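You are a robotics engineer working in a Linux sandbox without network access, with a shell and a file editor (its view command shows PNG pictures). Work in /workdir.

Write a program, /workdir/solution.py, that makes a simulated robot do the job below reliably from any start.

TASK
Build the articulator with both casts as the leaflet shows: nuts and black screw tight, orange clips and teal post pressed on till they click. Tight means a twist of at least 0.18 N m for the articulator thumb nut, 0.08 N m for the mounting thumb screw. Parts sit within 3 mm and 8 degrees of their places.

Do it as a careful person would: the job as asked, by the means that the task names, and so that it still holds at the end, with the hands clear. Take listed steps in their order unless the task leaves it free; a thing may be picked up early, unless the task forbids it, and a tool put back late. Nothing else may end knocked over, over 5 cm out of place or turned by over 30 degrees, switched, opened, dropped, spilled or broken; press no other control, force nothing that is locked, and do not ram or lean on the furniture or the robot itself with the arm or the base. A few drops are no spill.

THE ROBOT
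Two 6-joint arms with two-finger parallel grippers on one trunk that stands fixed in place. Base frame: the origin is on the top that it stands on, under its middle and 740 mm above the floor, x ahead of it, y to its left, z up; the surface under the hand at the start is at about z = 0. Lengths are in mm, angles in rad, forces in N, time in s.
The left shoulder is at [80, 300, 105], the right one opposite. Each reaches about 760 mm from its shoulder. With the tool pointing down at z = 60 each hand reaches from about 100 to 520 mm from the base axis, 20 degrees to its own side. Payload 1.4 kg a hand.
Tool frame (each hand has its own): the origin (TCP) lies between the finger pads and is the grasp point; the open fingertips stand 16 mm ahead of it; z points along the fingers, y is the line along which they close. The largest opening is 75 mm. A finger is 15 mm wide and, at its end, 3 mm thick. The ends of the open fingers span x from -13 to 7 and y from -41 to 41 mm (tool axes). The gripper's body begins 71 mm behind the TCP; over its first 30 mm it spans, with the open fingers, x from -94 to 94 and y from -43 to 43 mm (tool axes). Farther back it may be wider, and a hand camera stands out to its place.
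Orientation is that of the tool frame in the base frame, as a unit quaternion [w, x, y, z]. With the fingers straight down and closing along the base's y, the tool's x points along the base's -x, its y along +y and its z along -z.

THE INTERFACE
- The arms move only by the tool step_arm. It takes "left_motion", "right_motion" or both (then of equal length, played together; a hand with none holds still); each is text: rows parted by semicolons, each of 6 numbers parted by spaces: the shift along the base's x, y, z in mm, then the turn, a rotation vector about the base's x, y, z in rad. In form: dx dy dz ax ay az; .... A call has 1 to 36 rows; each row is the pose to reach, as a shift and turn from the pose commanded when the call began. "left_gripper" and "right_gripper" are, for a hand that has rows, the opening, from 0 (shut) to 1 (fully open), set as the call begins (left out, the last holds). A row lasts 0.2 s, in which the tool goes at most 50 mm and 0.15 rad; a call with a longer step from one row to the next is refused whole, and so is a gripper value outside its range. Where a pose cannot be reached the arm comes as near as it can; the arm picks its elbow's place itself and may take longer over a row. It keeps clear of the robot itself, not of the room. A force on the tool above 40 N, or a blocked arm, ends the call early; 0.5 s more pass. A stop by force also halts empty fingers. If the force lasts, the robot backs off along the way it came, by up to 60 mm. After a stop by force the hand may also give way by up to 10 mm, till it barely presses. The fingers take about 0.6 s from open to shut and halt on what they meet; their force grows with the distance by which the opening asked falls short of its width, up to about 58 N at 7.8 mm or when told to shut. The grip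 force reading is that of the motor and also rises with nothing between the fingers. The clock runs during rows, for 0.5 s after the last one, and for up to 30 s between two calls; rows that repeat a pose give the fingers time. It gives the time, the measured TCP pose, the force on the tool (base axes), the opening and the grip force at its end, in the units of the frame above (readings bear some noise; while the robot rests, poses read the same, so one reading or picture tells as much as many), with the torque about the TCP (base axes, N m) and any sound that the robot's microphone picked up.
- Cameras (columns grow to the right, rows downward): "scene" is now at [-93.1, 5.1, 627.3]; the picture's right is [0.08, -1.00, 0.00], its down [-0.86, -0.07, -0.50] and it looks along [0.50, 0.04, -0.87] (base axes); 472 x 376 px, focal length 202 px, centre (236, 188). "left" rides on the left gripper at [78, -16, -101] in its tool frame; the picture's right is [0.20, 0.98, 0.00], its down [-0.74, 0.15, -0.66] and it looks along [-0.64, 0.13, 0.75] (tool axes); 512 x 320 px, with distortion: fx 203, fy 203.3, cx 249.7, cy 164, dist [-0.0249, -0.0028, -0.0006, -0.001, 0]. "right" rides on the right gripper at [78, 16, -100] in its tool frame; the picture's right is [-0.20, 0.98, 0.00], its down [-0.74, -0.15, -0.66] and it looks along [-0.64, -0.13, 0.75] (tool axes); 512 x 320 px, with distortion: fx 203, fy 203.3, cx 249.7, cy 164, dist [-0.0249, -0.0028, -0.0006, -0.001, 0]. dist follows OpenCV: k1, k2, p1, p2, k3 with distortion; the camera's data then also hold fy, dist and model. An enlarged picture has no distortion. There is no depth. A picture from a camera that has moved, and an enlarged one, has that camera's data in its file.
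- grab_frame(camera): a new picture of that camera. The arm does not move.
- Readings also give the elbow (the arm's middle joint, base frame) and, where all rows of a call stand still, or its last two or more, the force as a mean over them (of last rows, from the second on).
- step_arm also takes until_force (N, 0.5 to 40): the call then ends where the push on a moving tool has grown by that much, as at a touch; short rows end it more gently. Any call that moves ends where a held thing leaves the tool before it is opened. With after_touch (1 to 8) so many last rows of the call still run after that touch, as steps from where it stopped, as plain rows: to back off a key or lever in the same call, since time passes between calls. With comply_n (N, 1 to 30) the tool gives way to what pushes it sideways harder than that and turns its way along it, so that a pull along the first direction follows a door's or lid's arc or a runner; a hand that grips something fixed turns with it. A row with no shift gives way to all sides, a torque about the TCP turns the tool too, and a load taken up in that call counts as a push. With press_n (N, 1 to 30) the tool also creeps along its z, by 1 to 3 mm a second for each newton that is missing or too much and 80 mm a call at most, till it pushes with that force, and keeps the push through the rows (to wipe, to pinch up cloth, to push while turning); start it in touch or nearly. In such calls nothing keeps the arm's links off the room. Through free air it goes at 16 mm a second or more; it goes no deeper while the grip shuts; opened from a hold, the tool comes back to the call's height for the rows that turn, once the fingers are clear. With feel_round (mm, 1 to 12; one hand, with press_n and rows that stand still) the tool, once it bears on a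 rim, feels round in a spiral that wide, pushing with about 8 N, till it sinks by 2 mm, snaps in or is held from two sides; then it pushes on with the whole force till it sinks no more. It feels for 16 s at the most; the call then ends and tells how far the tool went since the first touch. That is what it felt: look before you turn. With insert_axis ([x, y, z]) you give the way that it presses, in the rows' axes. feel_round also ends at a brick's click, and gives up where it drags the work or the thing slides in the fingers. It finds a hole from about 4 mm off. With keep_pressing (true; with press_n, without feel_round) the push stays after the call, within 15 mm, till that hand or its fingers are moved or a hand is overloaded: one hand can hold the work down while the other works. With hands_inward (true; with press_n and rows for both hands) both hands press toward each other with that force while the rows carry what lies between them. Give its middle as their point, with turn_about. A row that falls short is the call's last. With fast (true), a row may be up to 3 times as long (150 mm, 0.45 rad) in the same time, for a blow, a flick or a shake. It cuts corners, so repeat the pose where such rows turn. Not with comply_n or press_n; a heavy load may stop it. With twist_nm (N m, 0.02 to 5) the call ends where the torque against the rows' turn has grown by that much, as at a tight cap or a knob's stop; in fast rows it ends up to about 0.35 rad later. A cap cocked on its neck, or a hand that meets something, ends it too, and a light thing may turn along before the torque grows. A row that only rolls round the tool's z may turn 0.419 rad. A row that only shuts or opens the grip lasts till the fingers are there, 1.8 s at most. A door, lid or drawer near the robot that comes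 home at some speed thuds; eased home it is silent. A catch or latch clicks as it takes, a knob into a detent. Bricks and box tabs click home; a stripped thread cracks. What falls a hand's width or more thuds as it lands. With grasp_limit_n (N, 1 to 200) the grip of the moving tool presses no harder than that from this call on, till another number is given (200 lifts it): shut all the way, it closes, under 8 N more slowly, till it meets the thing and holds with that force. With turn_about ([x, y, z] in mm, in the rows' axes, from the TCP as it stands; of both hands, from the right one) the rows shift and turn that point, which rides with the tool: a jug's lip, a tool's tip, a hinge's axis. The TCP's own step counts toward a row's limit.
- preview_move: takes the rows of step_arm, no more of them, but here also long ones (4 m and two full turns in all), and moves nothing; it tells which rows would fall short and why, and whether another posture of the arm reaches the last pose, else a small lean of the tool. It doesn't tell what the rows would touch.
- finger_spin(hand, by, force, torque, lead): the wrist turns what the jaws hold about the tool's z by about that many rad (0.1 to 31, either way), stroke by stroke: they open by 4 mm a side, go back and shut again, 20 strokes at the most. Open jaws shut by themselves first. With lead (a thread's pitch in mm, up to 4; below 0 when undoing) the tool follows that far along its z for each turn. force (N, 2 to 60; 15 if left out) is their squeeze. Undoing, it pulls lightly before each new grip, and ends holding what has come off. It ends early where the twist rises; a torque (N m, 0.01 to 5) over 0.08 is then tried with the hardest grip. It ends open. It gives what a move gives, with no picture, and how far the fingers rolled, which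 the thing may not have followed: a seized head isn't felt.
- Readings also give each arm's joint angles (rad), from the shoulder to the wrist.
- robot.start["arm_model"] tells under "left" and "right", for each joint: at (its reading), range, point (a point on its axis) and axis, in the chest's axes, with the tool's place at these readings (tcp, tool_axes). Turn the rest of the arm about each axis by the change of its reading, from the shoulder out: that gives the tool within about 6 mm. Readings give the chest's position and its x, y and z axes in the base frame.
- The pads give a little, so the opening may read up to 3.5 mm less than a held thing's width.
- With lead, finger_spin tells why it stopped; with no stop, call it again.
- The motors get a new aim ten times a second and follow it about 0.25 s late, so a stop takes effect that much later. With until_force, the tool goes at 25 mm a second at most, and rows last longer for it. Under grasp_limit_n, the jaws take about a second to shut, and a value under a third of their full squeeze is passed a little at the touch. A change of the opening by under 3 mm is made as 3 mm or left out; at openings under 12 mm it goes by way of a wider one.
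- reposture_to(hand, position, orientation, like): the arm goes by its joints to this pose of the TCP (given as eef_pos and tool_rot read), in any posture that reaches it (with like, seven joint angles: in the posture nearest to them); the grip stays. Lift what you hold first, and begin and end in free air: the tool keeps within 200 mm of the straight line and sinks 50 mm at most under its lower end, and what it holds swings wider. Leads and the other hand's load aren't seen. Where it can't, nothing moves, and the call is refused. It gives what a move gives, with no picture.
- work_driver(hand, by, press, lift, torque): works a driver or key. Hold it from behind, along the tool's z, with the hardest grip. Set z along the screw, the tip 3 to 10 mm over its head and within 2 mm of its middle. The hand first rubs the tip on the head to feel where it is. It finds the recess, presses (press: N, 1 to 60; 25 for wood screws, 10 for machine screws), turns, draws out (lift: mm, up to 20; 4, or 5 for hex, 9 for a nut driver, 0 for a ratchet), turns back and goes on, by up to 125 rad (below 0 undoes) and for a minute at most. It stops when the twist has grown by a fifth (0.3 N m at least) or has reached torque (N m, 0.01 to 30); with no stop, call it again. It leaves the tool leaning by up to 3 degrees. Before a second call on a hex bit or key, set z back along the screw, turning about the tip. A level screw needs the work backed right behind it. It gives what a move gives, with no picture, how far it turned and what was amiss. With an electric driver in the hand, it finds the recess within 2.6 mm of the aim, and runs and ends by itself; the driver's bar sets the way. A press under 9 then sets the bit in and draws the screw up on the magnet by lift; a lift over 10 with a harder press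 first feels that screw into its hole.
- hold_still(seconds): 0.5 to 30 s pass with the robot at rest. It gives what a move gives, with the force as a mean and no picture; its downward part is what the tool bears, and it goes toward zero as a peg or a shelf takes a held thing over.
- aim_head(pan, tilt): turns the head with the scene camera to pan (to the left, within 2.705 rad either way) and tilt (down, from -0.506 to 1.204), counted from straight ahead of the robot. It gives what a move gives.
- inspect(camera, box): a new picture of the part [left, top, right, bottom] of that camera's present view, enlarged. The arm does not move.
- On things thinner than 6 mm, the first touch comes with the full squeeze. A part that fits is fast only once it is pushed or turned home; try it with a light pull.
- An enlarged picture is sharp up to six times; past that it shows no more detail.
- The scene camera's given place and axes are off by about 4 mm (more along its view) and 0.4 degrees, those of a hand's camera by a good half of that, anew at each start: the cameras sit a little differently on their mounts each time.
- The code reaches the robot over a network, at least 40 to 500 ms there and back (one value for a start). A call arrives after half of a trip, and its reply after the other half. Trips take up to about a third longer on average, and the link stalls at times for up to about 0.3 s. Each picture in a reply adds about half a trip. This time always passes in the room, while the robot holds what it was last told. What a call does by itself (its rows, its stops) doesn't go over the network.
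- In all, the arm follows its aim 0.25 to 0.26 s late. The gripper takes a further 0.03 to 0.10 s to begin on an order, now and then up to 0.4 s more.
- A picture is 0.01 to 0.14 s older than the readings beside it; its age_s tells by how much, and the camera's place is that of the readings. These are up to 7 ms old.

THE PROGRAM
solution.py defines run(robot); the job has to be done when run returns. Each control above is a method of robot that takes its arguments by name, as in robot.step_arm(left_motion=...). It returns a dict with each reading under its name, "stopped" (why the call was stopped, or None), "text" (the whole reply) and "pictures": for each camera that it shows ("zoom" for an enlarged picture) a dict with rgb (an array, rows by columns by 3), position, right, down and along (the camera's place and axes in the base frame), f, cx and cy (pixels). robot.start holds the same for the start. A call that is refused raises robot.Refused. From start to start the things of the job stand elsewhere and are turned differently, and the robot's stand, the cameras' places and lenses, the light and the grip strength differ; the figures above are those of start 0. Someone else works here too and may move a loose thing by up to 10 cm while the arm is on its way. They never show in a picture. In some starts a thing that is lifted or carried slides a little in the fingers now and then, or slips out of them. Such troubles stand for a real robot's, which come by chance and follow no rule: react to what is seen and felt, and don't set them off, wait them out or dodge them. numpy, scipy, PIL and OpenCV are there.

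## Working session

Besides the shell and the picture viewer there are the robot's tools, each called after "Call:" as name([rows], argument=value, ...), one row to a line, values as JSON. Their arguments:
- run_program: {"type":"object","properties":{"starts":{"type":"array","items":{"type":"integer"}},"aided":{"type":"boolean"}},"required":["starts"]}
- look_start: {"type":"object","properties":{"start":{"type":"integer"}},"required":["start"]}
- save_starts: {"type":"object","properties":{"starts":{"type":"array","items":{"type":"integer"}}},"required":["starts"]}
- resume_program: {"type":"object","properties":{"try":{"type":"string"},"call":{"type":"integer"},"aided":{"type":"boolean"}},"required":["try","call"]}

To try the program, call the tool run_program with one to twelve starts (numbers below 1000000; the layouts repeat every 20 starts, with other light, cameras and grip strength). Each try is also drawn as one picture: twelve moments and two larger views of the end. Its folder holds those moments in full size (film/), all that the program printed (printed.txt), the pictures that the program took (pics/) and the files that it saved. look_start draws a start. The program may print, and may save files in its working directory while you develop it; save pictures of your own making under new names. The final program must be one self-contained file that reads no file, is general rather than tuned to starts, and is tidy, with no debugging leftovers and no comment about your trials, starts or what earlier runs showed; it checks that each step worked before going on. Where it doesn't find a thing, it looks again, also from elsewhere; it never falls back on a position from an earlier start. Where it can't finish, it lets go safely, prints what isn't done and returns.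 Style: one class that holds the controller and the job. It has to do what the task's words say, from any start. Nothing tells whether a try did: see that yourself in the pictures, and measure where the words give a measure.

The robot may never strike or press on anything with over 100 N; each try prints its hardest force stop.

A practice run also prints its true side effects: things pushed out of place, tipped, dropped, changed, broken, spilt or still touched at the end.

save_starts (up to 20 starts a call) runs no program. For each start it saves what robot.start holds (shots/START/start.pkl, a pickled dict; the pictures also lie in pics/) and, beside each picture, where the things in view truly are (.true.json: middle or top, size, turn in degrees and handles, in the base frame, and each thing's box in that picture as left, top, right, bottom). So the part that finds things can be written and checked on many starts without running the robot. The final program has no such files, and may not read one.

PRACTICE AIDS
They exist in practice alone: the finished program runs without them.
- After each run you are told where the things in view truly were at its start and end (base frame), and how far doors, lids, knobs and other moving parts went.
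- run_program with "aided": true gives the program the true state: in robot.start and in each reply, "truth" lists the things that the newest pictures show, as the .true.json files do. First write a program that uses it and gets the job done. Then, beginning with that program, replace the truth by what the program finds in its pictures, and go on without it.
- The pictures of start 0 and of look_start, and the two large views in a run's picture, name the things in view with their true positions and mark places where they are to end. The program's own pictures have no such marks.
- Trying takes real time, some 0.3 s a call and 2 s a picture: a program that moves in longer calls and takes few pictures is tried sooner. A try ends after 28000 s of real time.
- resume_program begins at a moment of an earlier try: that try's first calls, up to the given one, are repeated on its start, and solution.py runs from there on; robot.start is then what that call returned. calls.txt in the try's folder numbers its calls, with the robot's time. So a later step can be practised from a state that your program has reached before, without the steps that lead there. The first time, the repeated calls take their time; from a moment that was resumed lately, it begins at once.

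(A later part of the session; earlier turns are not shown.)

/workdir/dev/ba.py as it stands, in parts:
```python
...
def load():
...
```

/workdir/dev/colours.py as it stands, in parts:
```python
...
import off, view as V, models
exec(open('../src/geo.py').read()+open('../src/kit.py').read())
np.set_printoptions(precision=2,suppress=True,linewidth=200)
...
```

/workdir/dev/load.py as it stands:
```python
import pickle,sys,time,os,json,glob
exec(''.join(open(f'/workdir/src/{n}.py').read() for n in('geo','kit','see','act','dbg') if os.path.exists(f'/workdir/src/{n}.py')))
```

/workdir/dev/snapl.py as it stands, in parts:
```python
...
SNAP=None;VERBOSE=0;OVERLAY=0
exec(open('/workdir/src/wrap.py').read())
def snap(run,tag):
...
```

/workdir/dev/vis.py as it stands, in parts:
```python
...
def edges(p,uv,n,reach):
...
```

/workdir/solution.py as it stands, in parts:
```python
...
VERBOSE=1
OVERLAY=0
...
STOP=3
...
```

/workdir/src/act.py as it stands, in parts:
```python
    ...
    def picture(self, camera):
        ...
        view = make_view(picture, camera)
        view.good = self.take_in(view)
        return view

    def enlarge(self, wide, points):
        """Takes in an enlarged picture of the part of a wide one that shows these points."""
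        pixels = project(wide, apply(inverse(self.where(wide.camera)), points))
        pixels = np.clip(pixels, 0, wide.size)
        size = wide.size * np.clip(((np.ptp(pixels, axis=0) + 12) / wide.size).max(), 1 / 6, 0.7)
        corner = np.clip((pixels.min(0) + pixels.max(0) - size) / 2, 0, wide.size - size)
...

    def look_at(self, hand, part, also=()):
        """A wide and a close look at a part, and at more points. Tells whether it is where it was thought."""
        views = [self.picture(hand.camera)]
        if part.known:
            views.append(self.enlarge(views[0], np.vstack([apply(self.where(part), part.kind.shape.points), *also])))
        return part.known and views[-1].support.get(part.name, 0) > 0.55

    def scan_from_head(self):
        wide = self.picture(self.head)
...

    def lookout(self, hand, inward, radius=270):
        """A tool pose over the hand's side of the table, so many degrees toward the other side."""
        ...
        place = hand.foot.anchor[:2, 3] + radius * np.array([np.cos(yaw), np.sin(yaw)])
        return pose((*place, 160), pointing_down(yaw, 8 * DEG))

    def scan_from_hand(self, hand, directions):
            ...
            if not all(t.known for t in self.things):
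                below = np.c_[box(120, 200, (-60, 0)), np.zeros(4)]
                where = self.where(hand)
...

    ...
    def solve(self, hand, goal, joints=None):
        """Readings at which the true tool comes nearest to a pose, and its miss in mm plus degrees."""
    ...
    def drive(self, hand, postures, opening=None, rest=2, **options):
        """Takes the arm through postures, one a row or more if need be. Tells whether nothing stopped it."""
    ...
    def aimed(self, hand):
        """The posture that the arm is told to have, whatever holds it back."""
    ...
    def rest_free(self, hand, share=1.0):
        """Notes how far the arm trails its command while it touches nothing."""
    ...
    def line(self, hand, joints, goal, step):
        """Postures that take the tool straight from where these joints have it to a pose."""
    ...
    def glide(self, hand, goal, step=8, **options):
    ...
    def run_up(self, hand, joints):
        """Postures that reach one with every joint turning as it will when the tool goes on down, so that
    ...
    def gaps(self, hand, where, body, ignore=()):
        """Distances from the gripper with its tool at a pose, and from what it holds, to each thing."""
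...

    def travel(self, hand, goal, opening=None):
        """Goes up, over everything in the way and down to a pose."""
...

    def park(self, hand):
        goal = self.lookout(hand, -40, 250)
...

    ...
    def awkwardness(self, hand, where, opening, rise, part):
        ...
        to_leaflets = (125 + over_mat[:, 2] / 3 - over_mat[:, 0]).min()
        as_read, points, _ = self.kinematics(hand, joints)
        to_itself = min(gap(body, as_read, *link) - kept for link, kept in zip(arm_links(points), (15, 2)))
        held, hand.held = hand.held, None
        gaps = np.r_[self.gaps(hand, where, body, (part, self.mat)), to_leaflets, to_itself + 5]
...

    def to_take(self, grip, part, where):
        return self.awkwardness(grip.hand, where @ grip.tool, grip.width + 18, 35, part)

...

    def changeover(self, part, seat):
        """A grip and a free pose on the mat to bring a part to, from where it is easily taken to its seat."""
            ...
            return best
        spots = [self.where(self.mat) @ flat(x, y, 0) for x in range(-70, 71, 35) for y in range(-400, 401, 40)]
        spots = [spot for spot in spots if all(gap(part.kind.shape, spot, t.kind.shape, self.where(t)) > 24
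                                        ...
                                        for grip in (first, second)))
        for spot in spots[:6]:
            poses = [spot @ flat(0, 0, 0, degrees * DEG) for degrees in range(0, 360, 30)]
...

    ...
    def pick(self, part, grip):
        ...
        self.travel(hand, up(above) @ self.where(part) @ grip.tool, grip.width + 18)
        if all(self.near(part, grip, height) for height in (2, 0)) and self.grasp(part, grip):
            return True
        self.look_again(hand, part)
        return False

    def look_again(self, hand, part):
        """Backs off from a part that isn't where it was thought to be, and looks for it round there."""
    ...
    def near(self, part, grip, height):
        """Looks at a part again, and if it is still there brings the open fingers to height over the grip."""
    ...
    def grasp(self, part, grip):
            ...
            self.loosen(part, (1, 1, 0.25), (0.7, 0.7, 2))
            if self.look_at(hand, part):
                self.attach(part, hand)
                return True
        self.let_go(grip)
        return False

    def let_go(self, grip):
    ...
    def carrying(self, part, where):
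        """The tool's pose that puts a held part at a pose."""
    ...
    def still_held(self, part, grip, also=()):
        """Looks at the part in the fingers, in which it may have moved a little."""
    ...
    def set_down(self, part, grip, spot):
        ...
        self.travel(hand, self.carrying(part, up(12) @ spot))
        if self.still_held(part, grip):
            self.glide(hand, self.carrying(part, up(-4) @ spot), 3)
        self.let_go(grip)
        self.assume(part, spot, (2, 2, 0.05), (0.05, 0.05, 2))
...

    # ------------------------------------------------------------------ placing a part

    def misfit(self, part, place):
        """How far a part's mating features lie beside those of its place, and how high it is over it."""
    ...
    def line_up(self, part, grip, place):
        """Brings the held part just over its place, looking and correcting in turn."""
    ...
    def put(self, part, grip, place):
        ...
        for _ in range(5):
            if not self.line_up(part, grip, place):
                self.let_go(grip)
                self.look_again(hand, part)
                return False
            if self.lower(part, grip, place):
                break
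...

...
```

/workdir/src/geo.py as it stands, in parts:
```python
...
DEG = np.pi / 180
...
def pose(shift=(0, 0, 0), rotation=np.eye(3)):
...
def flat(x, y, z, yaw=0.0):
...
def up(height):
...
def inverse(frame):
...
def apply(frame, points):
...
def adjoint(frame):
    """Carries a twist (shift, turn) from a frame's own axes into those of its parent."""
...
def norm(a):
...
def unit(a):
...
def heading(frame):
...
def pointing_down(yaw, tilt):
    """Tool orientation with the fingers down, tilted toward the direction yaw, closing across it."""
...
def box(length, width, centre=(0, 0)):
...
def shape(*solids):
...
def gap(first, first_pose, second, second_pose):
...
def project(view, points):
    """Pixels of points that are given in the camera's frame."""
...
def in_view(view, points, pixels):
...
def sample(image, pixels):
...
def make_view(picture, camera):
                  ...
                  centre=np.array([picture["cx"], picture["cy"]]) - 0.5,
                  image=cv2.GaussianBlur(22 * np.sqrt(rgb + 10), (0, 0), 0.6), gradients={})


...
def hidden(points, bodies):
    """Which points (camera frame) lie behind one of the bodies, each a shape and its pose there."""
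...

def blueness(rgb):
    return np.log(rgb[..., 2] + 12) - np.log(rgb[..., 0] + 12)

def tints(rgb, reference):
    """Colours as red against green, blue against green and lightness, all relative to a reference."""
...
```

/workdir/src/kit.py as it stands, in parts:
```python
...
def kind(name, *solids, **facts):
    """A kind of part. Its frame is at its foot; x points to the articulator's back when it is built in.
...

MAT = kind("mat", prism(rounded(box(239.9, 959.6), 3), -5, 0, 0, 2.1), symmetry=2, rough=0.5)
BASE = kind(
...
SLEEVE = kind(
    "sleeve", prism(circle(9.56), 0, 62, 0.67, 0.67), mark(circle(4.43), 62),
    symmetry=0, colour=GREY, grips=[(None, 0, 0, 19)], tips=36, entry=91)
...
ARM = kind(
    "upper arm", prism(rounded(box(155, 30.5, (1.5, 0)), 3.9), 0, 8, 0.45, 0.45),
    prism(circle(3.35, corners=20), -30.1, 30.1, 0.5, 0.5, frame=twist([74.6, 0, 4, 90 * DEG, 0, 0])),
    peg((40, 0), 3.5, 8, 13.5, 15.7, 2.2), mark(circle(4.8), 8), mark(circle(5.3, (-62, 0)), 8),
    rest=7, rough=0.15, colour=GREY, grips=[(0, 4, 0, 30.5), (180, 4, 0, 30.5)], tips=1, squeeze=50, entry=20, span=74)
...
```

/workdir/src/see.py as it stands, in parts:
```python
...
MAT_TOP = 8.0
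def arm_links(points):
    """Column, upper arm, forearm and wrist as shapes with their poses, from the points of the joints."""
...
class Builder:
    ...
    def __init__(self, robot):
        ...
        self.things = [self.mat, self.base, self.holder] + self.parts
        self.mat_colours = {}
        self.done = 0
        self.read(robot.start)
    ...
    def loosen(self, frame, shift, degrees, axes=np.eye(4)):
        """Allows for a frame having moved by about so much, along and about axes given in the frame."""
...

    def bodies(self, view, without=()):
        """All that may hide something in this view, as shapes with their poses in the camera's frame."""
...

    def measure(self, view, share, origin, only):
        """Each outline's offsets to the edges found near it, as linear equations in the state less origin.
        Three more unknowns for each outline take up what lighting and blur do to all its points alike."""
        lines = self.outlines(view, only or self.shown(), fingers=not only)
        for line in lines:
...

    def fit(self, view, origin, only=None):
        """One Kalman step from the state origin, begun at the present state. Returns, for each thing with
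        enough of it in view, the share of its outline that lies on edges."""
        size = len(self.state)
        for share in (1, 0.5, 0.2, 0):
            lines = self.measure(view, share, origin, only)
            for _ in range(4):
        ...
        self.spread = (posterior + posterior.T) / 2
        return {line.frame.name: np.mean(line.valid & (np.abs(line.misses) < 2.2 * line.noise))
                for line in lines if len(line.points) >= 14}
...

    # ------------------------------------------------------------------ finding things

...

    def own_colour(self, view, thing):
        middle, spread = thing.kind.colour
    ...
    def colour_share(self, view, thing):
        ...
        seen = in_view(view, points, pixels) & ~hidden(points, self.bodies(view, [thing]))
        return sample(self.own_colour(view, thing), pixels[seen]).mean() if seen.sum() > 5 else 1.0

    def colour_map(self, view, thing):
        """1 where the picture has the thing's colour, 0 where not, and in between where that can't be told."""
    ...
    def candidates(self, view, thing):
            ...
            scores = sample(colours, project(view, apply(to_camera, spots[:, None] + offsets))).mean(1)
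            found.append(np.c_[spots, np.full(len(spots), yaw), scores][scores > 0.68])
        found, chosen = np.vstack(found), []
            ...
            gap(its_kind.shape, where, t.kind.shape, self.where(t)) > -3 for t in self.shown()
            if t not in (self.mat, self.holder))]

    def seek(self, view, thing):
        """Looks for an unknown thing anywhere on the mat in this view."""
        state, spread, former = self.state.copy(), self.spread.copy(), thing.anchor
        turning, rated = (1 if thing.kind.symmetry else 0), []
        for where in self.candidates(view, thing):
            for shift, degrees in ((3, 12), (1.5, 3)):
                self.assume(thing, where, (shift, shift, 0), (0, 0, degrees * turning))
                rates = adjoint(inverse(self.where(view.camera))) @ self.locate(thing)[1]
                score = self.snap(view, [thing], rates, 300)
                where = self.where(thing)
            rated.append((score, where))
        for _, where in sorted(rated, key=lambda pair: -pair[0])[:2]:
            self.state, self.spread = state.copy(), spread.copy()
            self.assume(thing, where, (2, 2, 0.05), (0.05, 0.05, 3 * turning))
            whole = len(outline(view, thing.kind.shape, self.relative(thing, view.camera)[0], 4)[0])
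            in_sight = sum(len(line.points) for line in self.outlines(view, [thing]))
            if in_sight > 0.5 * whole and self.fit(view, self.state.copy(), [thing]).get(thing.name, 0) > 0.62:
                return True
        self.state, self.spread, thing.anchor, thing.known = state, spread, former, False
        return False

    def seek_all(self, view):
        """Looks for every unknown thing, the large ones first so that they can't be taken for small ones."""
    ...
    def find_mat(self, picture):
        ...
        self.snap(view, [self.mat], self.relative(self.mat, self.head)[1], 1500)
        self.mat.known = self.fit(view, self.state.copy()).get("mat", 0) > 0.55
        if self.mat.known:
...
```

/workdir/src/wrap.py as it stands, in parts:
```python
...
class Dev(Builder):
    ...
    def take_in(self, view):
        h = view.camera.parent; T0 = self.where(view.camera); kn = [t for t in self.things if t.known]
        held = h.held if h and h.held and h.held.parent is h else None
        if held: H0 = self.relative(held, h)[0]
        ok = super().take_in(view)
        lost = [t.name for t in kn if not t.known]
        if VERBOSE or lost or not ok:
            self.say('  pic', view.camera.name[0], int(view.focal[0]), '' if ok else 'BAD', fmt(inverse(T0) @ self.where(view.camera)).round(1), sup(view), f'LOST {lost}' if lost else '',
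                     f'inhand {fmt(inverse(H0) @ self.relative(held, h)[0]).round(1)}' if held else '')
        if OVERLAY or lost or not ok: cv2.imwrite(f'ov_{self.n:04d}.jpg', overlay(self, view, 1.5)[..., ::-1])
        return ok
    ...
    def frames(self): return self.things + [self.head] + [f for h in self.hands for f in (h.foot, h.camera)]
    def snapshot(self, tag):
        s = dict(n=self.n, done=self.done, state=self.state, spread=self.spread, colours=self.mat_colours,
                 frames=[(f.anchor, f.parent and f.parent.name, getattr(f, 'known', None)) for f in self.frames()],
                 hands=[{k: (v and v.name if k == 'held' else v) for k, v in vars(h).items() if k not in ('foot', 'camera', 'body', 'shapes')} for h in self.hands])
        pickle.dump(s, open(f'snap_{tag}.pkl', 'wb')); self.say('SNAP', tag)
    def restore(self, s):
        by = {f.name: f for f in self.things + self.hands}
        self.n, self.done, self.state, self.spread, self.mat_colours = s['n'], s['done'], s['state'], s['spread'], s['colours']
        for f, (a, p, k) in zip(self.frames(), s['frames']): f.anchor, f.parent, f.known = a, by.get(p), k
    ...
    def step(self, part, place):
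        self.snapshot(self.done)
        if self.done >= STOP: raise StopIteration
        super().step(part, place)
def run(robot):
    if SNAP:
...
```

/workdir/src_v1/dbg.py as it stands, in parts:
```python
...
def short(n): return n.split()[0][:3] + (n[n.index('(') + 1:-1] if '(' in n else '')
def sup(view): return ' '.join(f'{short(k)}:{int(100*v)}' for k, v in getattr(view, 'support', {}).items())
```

View /workdir/pics/m.png

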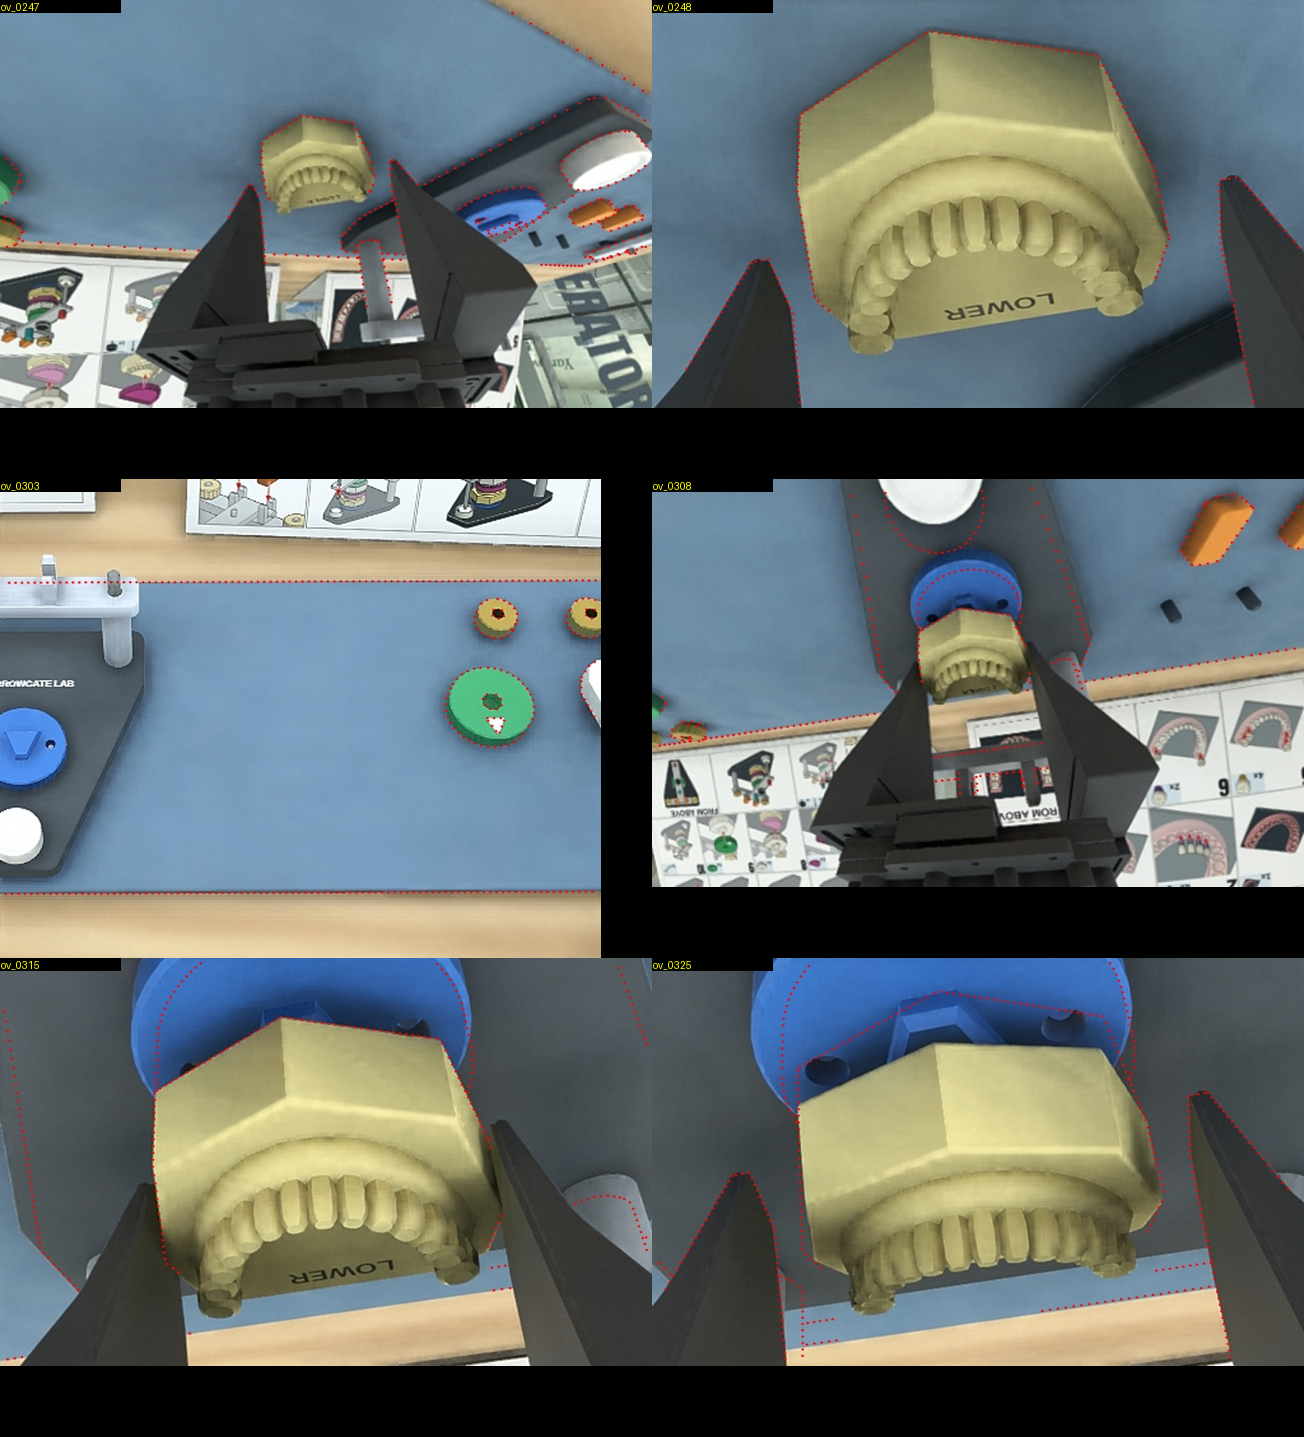

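```bash
cd /workdir && ls runs/018_start0/pics | tail -8 && cat runs/018_start0/pics/$(ls runs/018_start0/pics | grep json | tail -2 | head -1) && cat dev/t2.py
```

```text
376_right.json
376_right.png
377_zoom.json
377_zoom.png
380_right.json
380_right.png
381_zoom.json
381_zoom.png
{"position": [81.8, -391.0, 105.0], "right": [0.2025, 0.9792, -0.0063], "down": [0.5103, -0.1, 0.8542], "along": [0.8358, -0.1762, -0.52], "f": 203.0, "cx": 249.7, "cy": 164.0, "fy": 203.3, "dist": [-0.0249, -0.0028, -0.0006, -0.001, 0], "model": "radial", "age_s": 0.094}from load import *
import models
st=pickle.load(open('../shots/0/start.pkl','rb')); b=Builder(Record(start=st)); t0=time.time()
def pic(run,n):
    f=glob.glob(f'../runs/{run}/pics/{n:03d}_*.png')[0]; p=json.load(open(f[:-3]+'json')); p['rgb']=cv2.imread(f)[...,::-1]; return p
TR=[(n,np.array(v[:3])) for n,v in models.LAY.items()]
def report():
    for t in b.things:
        if t.known:
            T=b.where(t); n,p=min(TR,key=lambda x:norm(x[1]-T[:3,3])); print(f'   {t.name:18s}{n:8s}',T[:3,3]-p,round(heading(T)/DEG,1))
print(b.find_mat(pic('003_start0',12))); ims=[]
for n in (13,14,16,15):
    v=make_view(pic('003_start0',n),b.head); ok=b.take_in(v); b.seek_all(v); print(n,ok,sup(v),[short(t.name) for t in b.things if t.known],time.time()-t0); ims.append(overlay(b,v))
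report(); tile(ims,2,'../pics/m.png')
L=pickle.load(open('../runs/005_start0/log.pkl','rb')); ims=[]; k=0
for n,kw,r,last in L:
    if 'left_eef_pos' in r: b.read(r); k=0
    elif kw['camera']!='scene':
        k+=1
        if k>2: continue
        h=b.hands[kw['camera']=='right']; v=make_view(list(r['pictures'].values())[0],h.camera); T0=b.where(h); t0=time.time(); ok=b.take_in(v); t1=time.time()
        if ok: b.seek_all(v)
        print(h.name,k,ok,fmt(inverse(T0)@b.where(h)),sup(v),'?',[short(t.name) for t in b.things if not t.known],round(t1-t0,1),round(time.time()-t1,1))
        if len(ims)<6: ims.append(overlay(b,v,1.25))
report(); tile(ims,3,'../pics/m2.png')
for h in b.hands: print(b.state[h.offset]/DEG,b.state[h.sag]/DEG,b.state[h.foot.slot],b.state[h.camera.slot])
```

```bash
cd /workdir && python3 - <<'EOF'
s=open('src/geo.py').read()
s=s.replace('''def blueness(rgb):''','''def support(hits, things, unseen=0.0):
    """The share of some things' outlines that a fit found on edges."""
    flags = np.concatenate([hits.get(thing.name, []) for thing in things])
    return flags.mean() if len(flags) >= 14 else unseen


def blueness(rgb):''')
s=s.replace("gradients={})","gradients={}, hits={})")
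open('src/geo.py','w').write(s)

s=open('src/see.py').read()
s=s.replace('''    def bodies(self, view, without=()):''','''    def family(self, thing):
        return [thing] + [t for t in self.things if t.parent is thing]

    def bodies(self, view, without=()):''')
s=s.replace('''    def measure(self, view, share, origin, only):''','''    def measure(self, view, things, share, origin):''')
s=s.replace('''self.outlines(view, only or self.shown(), fingers=not only)''','''self.outlines(view, things, fingers=self.mat in things)''')
a=s.index('    def fit(self'); b=s.index('        size = len(self.state)')
s=s[:a]+'''    def fit(self, view, things, origin):
        """One Kalman step from the state origin, begun at the present state. Returns, for each thing's name,
        which points of its outline then lie on edges."""
'''+s[b:]
s=s.replace("self.measure(view, share, origin, only)","self.measure(view, things, share, origin)")
a=s.index('        return {line.frame.name: np.mean'); b=s.index('    # ------------------------------------------------------------------ finding things')
s=s[:a]+'''        return {line.frame.name: line.valid & (np.abs(line.misses) < 2.2 * line.noise) for line in lines}

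    def take_in(self, view):
        """Corrects the state with a picture, unless it makes no sense. A held part is searched for in the
        fingers if it slid. What doesn't fit is left out, and is unknown if the bare mat shows in its place."""
        origin, prior, things = self.state.copy(), self.spread.copy(), self.shown()
        held = next((t for t in things if t.parent in self.hands), None)
        rates = self.relative(self.mat, view.camera)[1]
        unsure, slid = np.trace(rates[3:] @ prior @ rates[3:].T) > (0.8 * DEG) ** 2, False
        while True:
            still = [t for t in things if t is not held]
            if unsure:
                self.snap(view, still, rates, 6000)
            if slid and held in things:
                self.snap(view, [held], self.relative(held, view.camera)[1], 1500)
            view.hits.update(self.fit(view, things, origin))
            shares = [support(view.hits, [t]) for t in still if support(view.hits, [t], None) is not None]
            if unsure and (len(shares) < 3 or np.median(shares) < 0.65):
                self.state, self.spread, view.hits = origin, prior, {}
                return False
            poor = [t for t in things[1:] if support(view.hits, [t], 1) < 0.45]
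            if held and not slid:
                change = (self.state - origin)[held.slot]
                slid = held in poor or change @ np.linalg.pinv(prior[held.slot, held.slot]) @ change > 16
                if slid:
                    self.state, self.spread = origin.copy(), prior
                    self.loosen(held, (4, 0.5, 4), (2, 8, 2), inverse(held.anchor) @ up(8))
                    prior = self.spread.copy()
                    continue
            if not poor:
                return True
            for thing in poor:
                thing.known = thing.parent is not None or not self.bare(view, thing)
            things = [t for t in things if t not in poor]
            self.state, self.spread = origin.copy(), prior.copy()

    def refit(self, view, thing, shift, degrees):
        """Searches for a thing round where it was thought to be. Tells whether it was found there."""
        state, spread, family = self.state.copy(), self.spread.copy(), self.family(thing)
        self.loosen(thing, shift, degrees, up(thing.kind.shape.high[2] / 2))
        self.snap(view, family, self.relative(thing, view.camera)[1], 4000)
        view.hits.update(self.fit(view, family, state))
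        if support(view.hits, family) > 0.72:
            return True
        self.state, self.spread = state, spread
        return False

'''+s[b:]
a=s.index('    def own_colour('); b=s.index('    def colour_map(')
s=s[:a]+'''    def coloured(self, view, its_kind):
        middle, spread = its_kind.colour
        colours = tints(cv2.GaussianBlur(view.rgb, (0, 0), 0.8), self.mat_colour(view))
        return np.float32((np.abs(colours - middle) < spread).all(-1))

    def bare(self, view, thing):
        """Whether most of the thing's place is in sight and shows the mat."""
        solid = thing.kind.shape.solids[0]
        points = apply(self.relative(thing, view.camera)[0], 0.8 * solid.points + 0.2 * solid.points.mean(0))
        pixels = project(view, points)
        seen = in_view(view, points, pixels) & ~hidden(points, self.bodies(view, self.family(thing)))
        return seen.mean() > 0.5 and sample(self.coloured(view, MAT), pixels[seen]).mean() > 0.6

'''+s[b:]
s=s.replace("self.own_colour(view, thing)","self.coloured(view, thing.kind)")
s=s.replace("[scores > 0.68])","[scores > 0.68 - 0.02 * len(self.family(thing)[1:])])")
s=s.replace("            if t not in (self.mat, self.holder))]","            if t not in (self.mat, self.holder))]")
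a=s.index('    def seek(self'); b=s.index('    def seek_all(')
s=s[:a]+'''    def seek(self, view, thing):
        """Looks for an unknown thing anywhere on the mat in this view."""
        state, spread, former = self.state.copy(), self.spread.copy(), thing.anchor
        turning, family, rated = (1 if thing.kind.symmetry else 0), self.family(thing), []
        for where in self.candidates(view, thing):
            for shift, degrees in ((3, 12), (1.5, 3)):
                self.assume(thing, where, (shift, shift, 0), (0, 0, degrees * turning))
                rates = adjoint(inverse(self.where(view.camera))) @ self.locate(thing)[1]
                score = self.snap(view, family, rates, 300)
                where = self.where(thing)
            rated.append((score, where))
        for _, where in sorted(rated, key=lambda pair: -pair[0])[:2]:
            self.state, self.spread = state.copy(), spread.copy()
            self.assume(thing, where, (2, 2, 0.05), (0.05, 0.05, 3 * turning))
            points = apply(self.relative(thing, view.camera)[0], thing.kind.shape.solids[0].points)
            in_sight = in_view(view, points, project(view, points)) & ~hidden(points, self.bodies(view, family))
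            if in_sight.mean() > 0.7 and support(self.fit(view, family, self.state.copy()), family) > 0.66:
                return True
        self.state, self.spread, thing.anchor, thing.known = state, spread, former, False
        return False

'''+s[b:]
s=s.replace('''self.fit(view, self.state.copy()).get("mat", 0) > 0.55''','''support(self.fit(view, [self.mat], self.state.copy()), [self.mat]) > 0.55''')
s=s.replace("        self.mat_colours = {}\n","        self.mat_colours, self.stands = {}, []\n")
open('src/see.py','w').write(s)

s=open('src/kit.py').read()
s=s.replace('''-5, 0, 0, 2.1), symmetry=2, rough=0.5)''','''-5, 0, 0, 2.1), symmetry=2, rough=0.5,
           colour=((0, 0, -0.1), (0.08, 0.07, 0.35)))''')
open('src/kit.py','w').write(s)

s=open('src/act.py').read()
a=s.index('    def look_at('); b=s.index('    def scan_from_head(')
s=s[:a]+'''    def look_at(self, hand, part, also=()):
        """A wide and a close look at a part, and at more points. Tells whether it is where it was thought."""
        view = self.picture(hand.camera)
        if part.known:
            view = self.enlarge(view, np.vstack([apply(self.where(part), part.kind.shape.points), *also]))
        return part.known and support(view.hits, [part]) > 0.55

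'''+s[b:]
s=s.replace('''        view.good = self.take_in(view)
        return view

    def enlarge''','''        view.good = self.take_in(view)
        assembly = self.family(self.base)
        if self.base.known and support(view.hits, assembly, 1) < 0.55:
            seen = sum(len(view.hits.get(t.name, [])) for t in assembly)
            self.base.known = seen < 120 or self.refit(view, self.base, (6, 6, 0), (0, 0, 3))
        return view

    def enlarge''')
s=s.replace('''    def lookout(self, hand, inward, radius=270):''','''    def lookout(self, hand, inward, radius=215):''')
s=s.replace('''pose((*place, 160), pointing_down(yaw, 8 * DEG))''','''pose((*place, 170), pointing_down(yaw, 0))''')
s=s.replace('''below = np.c_[box(120, 200, (-60, 0)), np.zeros(4)]''','''below = np.c_[box(130, 200, (0, 0)), np.zeros(4)]''')
a=s.index('    def travel('); b=s.index('    def park(')
s=s[:a]+'''    def self_gap(self, hand, joints, body):
        """By how much the gripper keeps farther from its own arm than the robot demands."""
        as_read, points, _ = self.kinematics(hand, joints)
        return min(gap(body, as_read, *link) - kept for link, kept in zip(arm_links(points), (15, 2)))

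    def route(self, hand, goal, body, margin):
        """Tool poses on a way that goes up, round the arm itself, over everything else and ends over a pose."""
        first, last = self.aimed(hand), self.solve(hand, goal)[0]
        start, axis = self.posture(hand, first)[0], hand.foot.anchor[:2, 3]
        count = 2 + int(max(norm(goal[:3, 3] - start[:3, 3]) / 25, np.abs(last - first).max() / 0.1))
        floor = MAT_TOP + 16 + (40 + hand.held.kind.tips if hand.held else 70)
        floor *= norm(goal[:2, 3] - start[:2, 3]) > 40
        stations, joints, height = [], first, 0.0
        for share in np.linspace(0, 1, count):
            where = self.posture(hand, first + share * (last - first))[0]
            where[:3, 3] = start[:3, 3] + share * (goal[:3, 3] - start[:3, 3])
            where[2, 3] = max(where[2, 3], height - 24, floor)
            for _ in range(60):
                joints = self.solve(hand, where, joints)[0]
                if 0 < share < 1 and self.self_gap(hand, joints, body) < margin:
                    where[:2, 3] += 8 * unit(where[:2, 3] - axis)
                elif where[2, 3] < 300 and self.gaps(hand, self.posture(hand, joints)[0], body).min() < 16:
                    where[2, 3] += 6
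                else:
                    break
            stations.append(where)
            height = where[2, 3]
        heights = np.array([where[2, 3] for where in stations])
        heights = np.minimum(np.maximum.accumulate(heights), np.maximum.accumulate(heights[::-1])[::-1])
        padded = np.pad(heights, 1, "edge")
        for where, height in zip(stations, np.maximum.reduce([padded[:-2], heights, padded[2:]])):
            where[2, 3] = height
        return stations

    def travel(self, hand, goal, opening=None):
        """Goes up, over everything in the way and down to a pose."""
        for margin in (12, 30, 45):
            stations = self.route(hand, goal, self.gripper(hand, max(hand.width, opening or 0)), margin)
            if (stations[0] - self.where(hand))[2, 3] > 4:
                self.glide(hand, stations[0], 12, rest=1)
            postures = [self.aimed(hand)]
            for where in stations[1:]:
                postures += self.line(hand, postures[-1], where, 35)
            postures += postures[-1:] * 2 + self.line(hand, postures[-1], goal, 10)
            if self.drive(hand, postures[:-1] + self.run_up(hand, postures[-1]), opening):
                self.rest_free(hand)
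                return
        raise RuntimeError(f"the {hand.name} arm was stopped on its way")

'''+s[b:]
s=s.replace('''        as_read, points, _ = self.kinematics(hand, joints)
        to_itself = min(gap(body, as_read, *link) - kept for link, kept in zip(arm_links(points), (15, 2)))
''','''        to_itself = min(self.self_gap(hand, joints, body), self.self_gap(hand, higher, body))
''')
s=s.replace("grip.width + 18, 35, part)","grip.width + 18, 40, part)")
# free spots
a=s.index('        spots = [self.where(self.mat) @ flat(x, y, 0)'); b=s.index('        for spot in spots[:6]:')
s=s[:a]+'''        for spot in self.free_spots(part, (first.hand, second.hand))[:6]:'''+s[b+len('        for spot in spots[:6]:'):]
s=s.replace('''    def changeover(self''','''    def free_spots(self, part, hands):
        """Places on the mat with room for a part, those that the hands reach best first."""
        taken = [(t.kind.shape, self.where(t)) for t in self.things[1:] if t.anchor is not None and t is not part]
        spots = [self.where(self.mat) @ flat(x, y, 0) for x in range(-70, 71, 35) for y in range(-400, 401, 40)]
        spots = [spot for spot in spots if all(gap(part.kind.shape, spot, *it) > 24 for it in taken + self.stands)]
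        return sorted(spots, key=lambda spot: sum((norm((spot - h.foot.anchor)[:2, 3]) - 280) ** 2 for h in hands))

    def changeover(self''')
s=s.replace('''        if all(self.near(part, grip, height) for height in (2, 0)) and self.grasp(part, grip):
            return True
''','''        if all(self.near(part, grip, height) for height in (2, 0)) and self.grasp(part, grip):
            if part.kind in (SLEEVE, ARM):
                self.stands.append((part.kind.shape, self.where(part)))
            return True
''')
s=s.replace('''            if not self.line_up(part, grip, place):
                self.let_go(grip)
                self.look_again(hand, part)
                return False
''','''            if not self.line_up(part, grip, place):
                self.put_aside(part, grip)
                return False
''')
s=s.replace('''    # ------------------------------------------------------------------ placing a part
''','''    def put_aside(self, part, grip):
        """Lays down a part that can't be made out in the fingers, if it is there at all, and looks for it."""
        hand = grip.hand
        if hand.width > 4:
            spots = [spot @ flat(0, 0, 0, heading(self.where(part))) for spot in self.free_spots(part, [hand])[:12]]
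            self.set_down(part, grip, min(spots, key=lambda spot: self.to_take(grip, part, spot)))
        else:
            self.let_go(grip)
        self.look_again(hand, part)

    # ------------------------------------------------------------------ placing a part
''')
s=s.replace('''        if self.still_held(part, grip):
            self.glide(hand, self.carrying(part, up(-4) @ spot), 3)
''','''        self.still_held(part, grip)
        self.glide(hand, self.carrying(part, up(-4) @ spot), 3)
''')
s=s.replace('''        self.look_at(hand, part)
        beside, height = self.misfit(part, place)
        if beside > 3 or height > 2.4:
''','''        if not (self.look_at(hand, part) or self.refit(self.picture(hand.camera), part, (6, 6, 3), (10, 10, 10))):
            self.look_again(hand, part)
            return False
        beside, height = self.misfit(part, place)
        if beside > 3 or height > 2.4:
''')
open('src/act.py','w').write(s)

s=open('src/dbg.py').read()
s=s.replace("for k, v in getattr(view, 'support', {}).items())","for k, v in ((k, v.mean()) for k, v in view.hits.items() if len(v) >= 14))")
open('src/dbg.py','w').write(s)
s=open('src/wrap.py').read()
s=s.replace('''        ok = super().take_in(view)
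        lost = [t.name for t in kn if not t.known]
''','''        before = pickle.dumps(self.memory())
        ok = super().take_in(view)
        lost = [t.name for t in kn if not t.known]
        weak = [k for k, v in view.hits.items() if len(v) >= 40 and v.mean() < 0.55]
        if lost or not ok or weak:
            pickle.dump(dict(pickle.loads(before), view={k: v.name if k == 'camera' else {} if k in ('hits', 'gradients') else np.uint8(v) if k == 'rgb' else v for k, v in vars(view).items() if k != 'image'}), open(f'snap_v{self.n}.pkl', 'wb'))
''')
s=s.replace("if VERBOSE or lost or not ok:","if VERBOSE or lost or not ok or weak:").replace("if OVERLAY or lost or not ok:","if OVERLAY or lost or not ok or weak:")
s=s.replace('''    def snapshot(self, tag):
        s = dict(n=self.n,''','''    def refit(self, view, thing, *a):
        ok = super().refit(view, thing, *a); self.say('REFIT', thing.name, ok, sup(view), fmt(self.where(thing))); return ok
    def search(self, thing):
        if not thing.known: self.say('SEARCH', thing.name)
        super().search(thing)
    def snapshot(self, tag): pickle.dump(self.memory(), open(f'snap_{tag}.pkl', 'wb')); self.say('SNAP', tag)
    def memory(self):
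        return dict(stands=self.stands, n=self.n,''')
s=s.replace('''
        pickle.dump(s, open(f'snap_{tag}.pkl', 'wb')); self.say('SNAP', tag)
''','\n')
s=s.replace("        by = {f.name: f for f in self.things + self.hands}\n","        by = {f.name: f for f in self.things + self.hands}; self.stands = s.get('stands', [])\n")
s=s.replace("h = view.camera.parent; T0","h = view.camera.parent; T0")
s=s.replace("        if self.done >= STOP: raise StopIteration\n","        if self.done >= STOP: raise StopIteration\n        if not self.done: self.say('unknown', [t.name for t in self.things if not t.known])\n")
open('src/wrap.py','w').write(s)
EOF
cat >> dev/snapl.py <<'EOF'
def snapv(run,tag):
    b=snap(run,tag); d=glob.glob(f'/workdir/runs/{run}*')[0]; v=Record(**pickle.load(open(f'{d}/snap_{tag}.pkl','rb'))['view'])
    v.camera={'scene':b.head,'left':b.hands[0].camera,'right':b.hands[1].camera}[v.camera]; v.rgb=np.float32(v.rgb); v.image=cv2.GaussianBlur(22*np.sqrt(v.rgb+10),(0,0),0.6); return b,v
EOF
grep -n "support" src/*.py | grep -v "^src/geo" | cut -c1-150; python3 dev/make.py -v 0 --snap 017:7 --exp x_p --ov 1
```

```text
src/act.py:9:        if self.base.known and support(view.hits, assembly, 1) < 0.55:
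src/act.py:30:        return part.known and support(view.hits, [part]) > 0.55
src/see.py:306:            shares = [support(view.hits, [t]) for t in still if support(view.hits, [t], None) is not None]
src/see.py:310:            poor = [t for t in things[1:] if support(view.hits, [t], 1) < 0.45]
src/see.py:332:        if support(view.hits, family) > 0.72:
src/see.py:425:            if in_sight.mean() > 0.7 and support(self.fit(view, family, self.state.copy()), family) > 0.66:
src/see.py:454:        self.mat.known = support(self.fit(view, [self.mat], self.state.copy()), [self.mat]) > 0.55
/workdir/runs/017_start0 call 220
```

Call:
resume_program(try="017_start0", call=220)

```text
start 0: the program ran to its end; ended at 658 s after 179 calls; force stops 0; side effects: none; picture: runs/019_start0/film.png
truly, at the start (base frame, mm): column sleeve middle [286.0, 215.0, 39.0], turned -90.0 degrees; column sleeve middle [286.0, 265.0, 39.0], turned -90.0 degrees; hinge bridge middle [233.0, 315.0, 26.0], turned 0.0 degrees; pin table middle [266.0, -395.0, 14.0], turned -90.0 degrees; lower mounting plate middle [186.0, -220.0, 16.0], turned -90.0 degrees; lower study cast middle [184.0, -310.0, 22.0], turned -90.0 degrees; upper study cast middle [270.0, -315.0, 25.0], turned -90.0 degrees; upper mounting plate middle [274.0, -225.0, 14.0], turned -90.0 degrees; upper arm middle [236.0, 385.0, 23.0], turned -90.0 degrees; incisal pin middle [191.0, 460.0, 56.0], turned -90.0 degrees; articulator thumb nut middle [344.0, -240.0, 16.0], turned -90.0 degrees; hinge clip middle [231.0, 210.0, 15.0], turned -90.0 degrees; articulator thumb nut middle [344.0, -305.0, 16.0], turned -90.0 degrees; hinge clip middle [231.0, 262.0, 15.0], turned -90.0 degrees; rest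 post middle [176.0, 230.0, 22.0], turned -90.0 degrees; articulator leaflet middle [519.0, -239.0, 133.0], turned -93.0 degrees
truly, at the end (base frame, mm): column sleeve middle [310.0, 25.0, 53.0], turned -123.0 degrees; column sleeve middle [310.0, 145.0, 53.0], turned -122.0 degrees; hinge bridge middle [310.0, 85.0, 102.0], turned -90.0 degrees; pin table middle [174.0, 86.0, 28.0], turned 16.0 degrees; lower mounting plate middle [236.0, 85.0, 30.0], turned -90.0 degrees; lower study cast middle [232.0, 85.0, 46.0], turned -90.0 degrees; wax bite middle [232.0, 85.0, 61.0], turned -90.0 degrees; upper study cast middle [232.0, 85.0, 78.0], turned -90.0 degrees; upper mounting plate middle [235.0, 86.0, 96.0], turned -90.0 degrees; upper arm middle [235.0, 385.0, 23.0], turned -90.0 degrees; incisal pin middle [191.0, 460.0, 56.0], turned -90.0 degrees; articulator thumb nut middle [344.0, -240.0, 16.0], turned -90.0 degrees; hinge clip middle [231.0, 210.0, 15.0], turned -90.0 degrees; hinge clip middle [231.0, 262.0, 15.0], turned -90.0 degrees; mounting thumb screw middle [236.0, 460.0, 32.0], turned -90.0 degrees; rest post middle [176.0, 230.0, 22.0], turned -90.0 degrees
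.51  0.15 -0.92  0.29]
[325 547s] SNAP 9
[325 547s] grip upper cast (10) right yaw 60 tilt 15 cost 2.4 0.6s take seat
[333 562s]   pic r 743  [-0.1 -0.  -0.  -0.   0.   0. ] thu4:100 upp10:98 upp11:47 rig:99  
[337 568s] grasp True 57.2 tool miss [-0.89 -0.63 -0.33] at [ 273.7 -313.7    7.9   -0.1    0.     0.5]
[341 578s]   misfit 5.63 [ 1.62 -5.16 12.23] [-0.47  0.48  0.3 ]
[344 581s]   misfit 0.92 [-0.5   0.63 13.33] [ 0.15  0.02 -0.28]
[347 584s]   misfit 1.2 [-0.67  0.95 11.92] [0.19 0.06 0.01]
[350 588s]   misfit 1.31 [-0.97  0.81 12.76] [ 0.07 -0.14  0.05]
[353 591s]   misfit 1.13 [-0.23  1.03 13.18] [ 0.04 -0.4   0.  ]
[353 591s] SNAP 9a
[354 594s]    h 9 part in base [-0.62  0.82 61.76 -0.21 -0.16  0.  ] [-1.0, -1.6, -0.2]
[355 595s]    h 6 part in base [-0.73  0.58 60.72 -0.3  -0.24  0.03] [0.5, 0.3, -0.4]
[356 596s]    h 3 part in base [-0.88  0.06 56.62 -0.36 -0.09  0.  ] [0.7, 0.4, 0.2]
[357 598s]    h 0 part in base [-1.05  0.67 53.65 -0.26 -0.14  0.06] [0.3, 0.5, 0.8]
[358 599s]    h -3 part in base [-0.64  0.58 53.59 -0.1  -0.2   0.  ] [0.4, 1.6, 1.3]
[359 601s]    h -6 part in base [-0.6   0.67 53.41  0.11 -0.29  0.01] [-0.1, 0.3, 2.8]
[360 602s]    h -9 part in base [-0.71  0.39 53.27  0.53 -0.47  0.01] [0.1, -0.3, 4.3]
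[362 602s] part in base [-1.    0.47 53.69  0.52 -0.58 -0.07]
[366 607s] RELEASED upper cast (10) [-1.2  -0.24 53.77 -0.03 -0.23 -0.12]
[366 607s] SNAP 10
[366 607s] grip upper plate (11) right yaw 16 tilt 15 cost 4.8 3.7s take seat
[377 628s] grasp True 55.1 tool miss [-1.01 -0.16 -1.21] at [ 274.9 -223.6    7.9   -0.     0.2    0.6]
[381 637s]   misfit 1.98 [-1.66  0.47  7.15] [-0.9   0.56 -0.32]
[384 641s]   misfit 1.12 [-1.   -0.41 12.1 ] [-0.1   0.07 -0.07]
[387 644s]   misfit 0.88 [-0.63  0.56 13.94] [0.02 0.13 0.07]
[387 644s] SNAP 10a
[388 647s]    h 9 part in base [ 0.33  0.34 90.34  0.    0.04  0.07] [0.1, 0.0, -0.8]
[389 648s]    h 6 part in base [ 0.46  0.74 87.33  0.03  0.05 -0.04] [0.1, 1.3, -0.5]
[390 649s]    h 3 part in base [ 0.68  1.07 84.64  0.21 -0.04  0.07] [-0.3, 1.6, 0.2]
[391 650s]    h 0 part in base [ 0.38  0.25 81.23  0.11 -0.    0.07] [-0.1, 1.8, 1.7]
[392 652s]    h -3 part in base [ 0.58  0.77 81.81  0.32 -0.09  0.07] [0.2, 1.5, 2.9]
[393 653s]    h -6 part in base [-0.28  0.99 82.07  0.72 -0.23  0.08] [0.0, 1.8, 2.7]
[395 653s] part in base [-0.04  0.44 81.66  0.65 -0.16  0.17]
[399 657s] RELEASED upper plate (11) [-0.13  0.49 81.65  0.07  0.17  0.44]
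[399 657s] SNAP 11
real time 546 cpu 29
```

```bash
cd /workdir && cut -c1-200 runs/019_start0/printed.txt | head -n -18
```

```text
[220 0s] no grip lower cast (8) 0.5s
[220 0s] grip lower cast (8) right yaw -59 tilt 0 cost 4.5 0.4s take 
[220 0s] grip lower cast (8) left yaw 0 tilt 20 cost 2.9 0.7s  seat
[220 0s] changeover 10.9 [230.41 -48.51   8.    -0.     0.    30.42]
[233 393s] grasp True 57.8 tool miss [-0.9   0.08 -0.47] at [ 187.9 -309.2    8.    -0.1   -0.2    1.1]
[241 406s] grip lower cast (8) right yaw 30 tilt 20 cost 4.8 1.1s take seat
[252 426s] grasp True 58.1 tool miss [-1.27 -0.11 -1.91] at [230.1 -48.8   7.9  -0.7   0.3  29.7]
[256 434s]   misfit 1.8 [-0.69 -1.58  7.08] [-0.4   0.01  0.03]
[259 438s]   misfit 0.58 [ 0.03 -0.51  8.03] [-0.28 -0.12  0.07]
[259 438s] SNAP 7a
[260 440s]    h 5 part in base [ 0.09 -0.19 28.93 -0.08 -0.05  0.01] [-0.1, 0.9, -0.8]
[261 441s]    h 2 part in base [-1.31 -1.13 26.1  -0.27  0.08  0.13] [1.1, 0.4, -1.0]
[262 443s]    h -1 part in base [-1.14 -0.97 23.98 -0.03  0.23  0.05] [1.4, 2.1, 0.8]
[263 444s]    h -4 part in base [-1.14 -0.97 23.82  0.18  0.15  0.05] [0.4, 0.5, 2.7]
[264 446s]    h -7 part in base [-1.72 -0.17 23.84  0.29  0.11  0.16] [1.0, 0.3, 2.9]
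[265 447s]    h -10 part in base [-1.82 -0.43 23.62  0.34  0.09  0.16] [0.6, 1.2, 5.7]
[267 447s] part in base [-1.62 -0.31 23.81  0.38  0.1   0.16]
[271 452s] RELEASED lower cast (8) [-1.96 -0.55 23.95 -0.06 -0.43  0.24]
[271 452s] SNAP 8
[271 452s] SEARCH wax bite (9)
[275 467s]   found thumb screw (17) [231.6 461.5  18.5  -0.    0.    0.4]
[286 489s]   found wax bite (9) [ 188.1 -397.3    8.     0.     0.     0.4]
[286 489s] grip wax bite (9) right yaw 0 tilt 15 cost 3.9 0.4s take seat
[296 507s] grasp True 56.5 tool miss [ 0.31  0.03 -1.63] at [ 188.2 -397.5    8.    -0.1   -0.3    0.7]
[300 518s]   misfit 3.65 [ 2.51 -2.48 12.81] [-0.04 -0.51 -0.11]
[303 521s]   misfit 1.22 [ 1.   -0.23 14.37] [ 0.14 -0.99  0.06]
[306 524s]   misfit 2.19 [-0.96  1.79 14.82] [0.36 0.41 0.19]
[309 528s]   misfit 0.86 [-0.66  0.31  9.55] [-0.01  0.39  0.18]
[312 531s]   misfit 0.28 [ 0.11  0.17 12.44] [-0.07  0.05  0.17]
[312 531s] SNAP 8a
[313 534s]    h 9 part in base [ 0.05  0.2  57.33 -0.15  0.11  0.17] [0.0, -0.6, 0.1]
[314 535s]    h 6 part in base [-0.32 -0.75 52.78 -0.36  0.2   0.17] [0.1, 0.4, 0.5]
[315 537s]    h 3 part in base [-0.87 -0.   50.26 -0.25  0.15  0.28] [0.6, -0.7, -0.3]
[316 538s]    h 0 part in base [-0.11 -0.37 48.   -0.25  0.15  0.17] [0.3, 0.1, 1.2]
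[317 540s]    h -3 part in base [ 0.02 -0.06 48.79 -0.1   0.09  0.17] [0.2, 1.2, 2.9]
[318 541s]    h -6 part in base [-0.03 -0.19 47.74  0.11 -0.01  0.17] [-0.1, 0.8, 3.2]
[319 542s]    h -9 part in base [-0.83  0.05 47.84  0.37 -0.12  0.29] [0.9, 0.8, 4.2]
[321 542s] part in base [ 0.   -0.01 48.29  0.41  0.31  0.2 ]
[325 547s] RELEASED wax bite (9) [-0.64 -0.87 48.51  0.15 -0.92  0.29]
[325 547s] SNAP 9
[325 547s] grip upper cast (10) right yaw 60 tilt 15 cost 2.4 0.6s take seat
[333 562s]   pic r 743  [-0.1 -0.  -0.  -0.   0.   0. ] thu4:100 upp10:98 upp11:47 rig:99  
[337 568s] grasp True 57.2 tool miss [-0.89 -0.63 -0.33] at [ 273.7 -313.7    7.9   -0.1    0.     0.5]
[341 578s]   misfit 5.63 [ 1.62 -5.16 12.23] [-0.47  0.48  0.3 ]
[344 581s]   misfit 0.92 [-0.5   0.63 13.33] [ 0.15  0.02 -0.28]
[347 584s]   misfit 1.2 [-0.67  0.95 11.92] [0.19 0.06 0.01]
[350 588s]   misfit 1.31 [-0.97  0.81 12.76] [ 0.07 -0.14  0.05]
[353 591s]   misfit 1.13 [-0.23  1.03 13.18] [ 0.04 -0.4   0.  ]
[353 591s] SNAP 9a
[354 594s]    h 9 part in base [-0.62  0.82 61.76 -0.21 -0.16  0.  ] [-1.0, -1.6, -0.2]
[355 595s]    h 6 part in base [-0.73  0.58 60.72 -0.3  -0.24  0.03] [0.5, 0.3, -0.4]
[356 596s]    h 3 part in base [-0.88  0.06 56.62 -0.36 -0.09  0.  ] [0.7, 0.4, 0.2]
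[357 598s]    h 0 part in base [-1.05  0.67 53.65 -0.26 -0.14  0.06] [0.3, 0.5, 0.8]
[358 599s]    h -3 part in base [-0.64  0.58 53.59 -0.1  -0.2   0.  ] [0.4, 1.6, 1.3]
[359 601s]    h -6 part in base [-0.6   0.67 53.41  0.11 -0.29  0.01] [-0.1, 0.3, 2.8]
[360 602s]    h -9 part in base [-0.71  0.39 53.27  0.53 -0.47  0.01] [0.1, -0.3, 4.3]
[362 602s] part in base [-1.    0.47 53.69  0.52 -0.58 -0.07]
```

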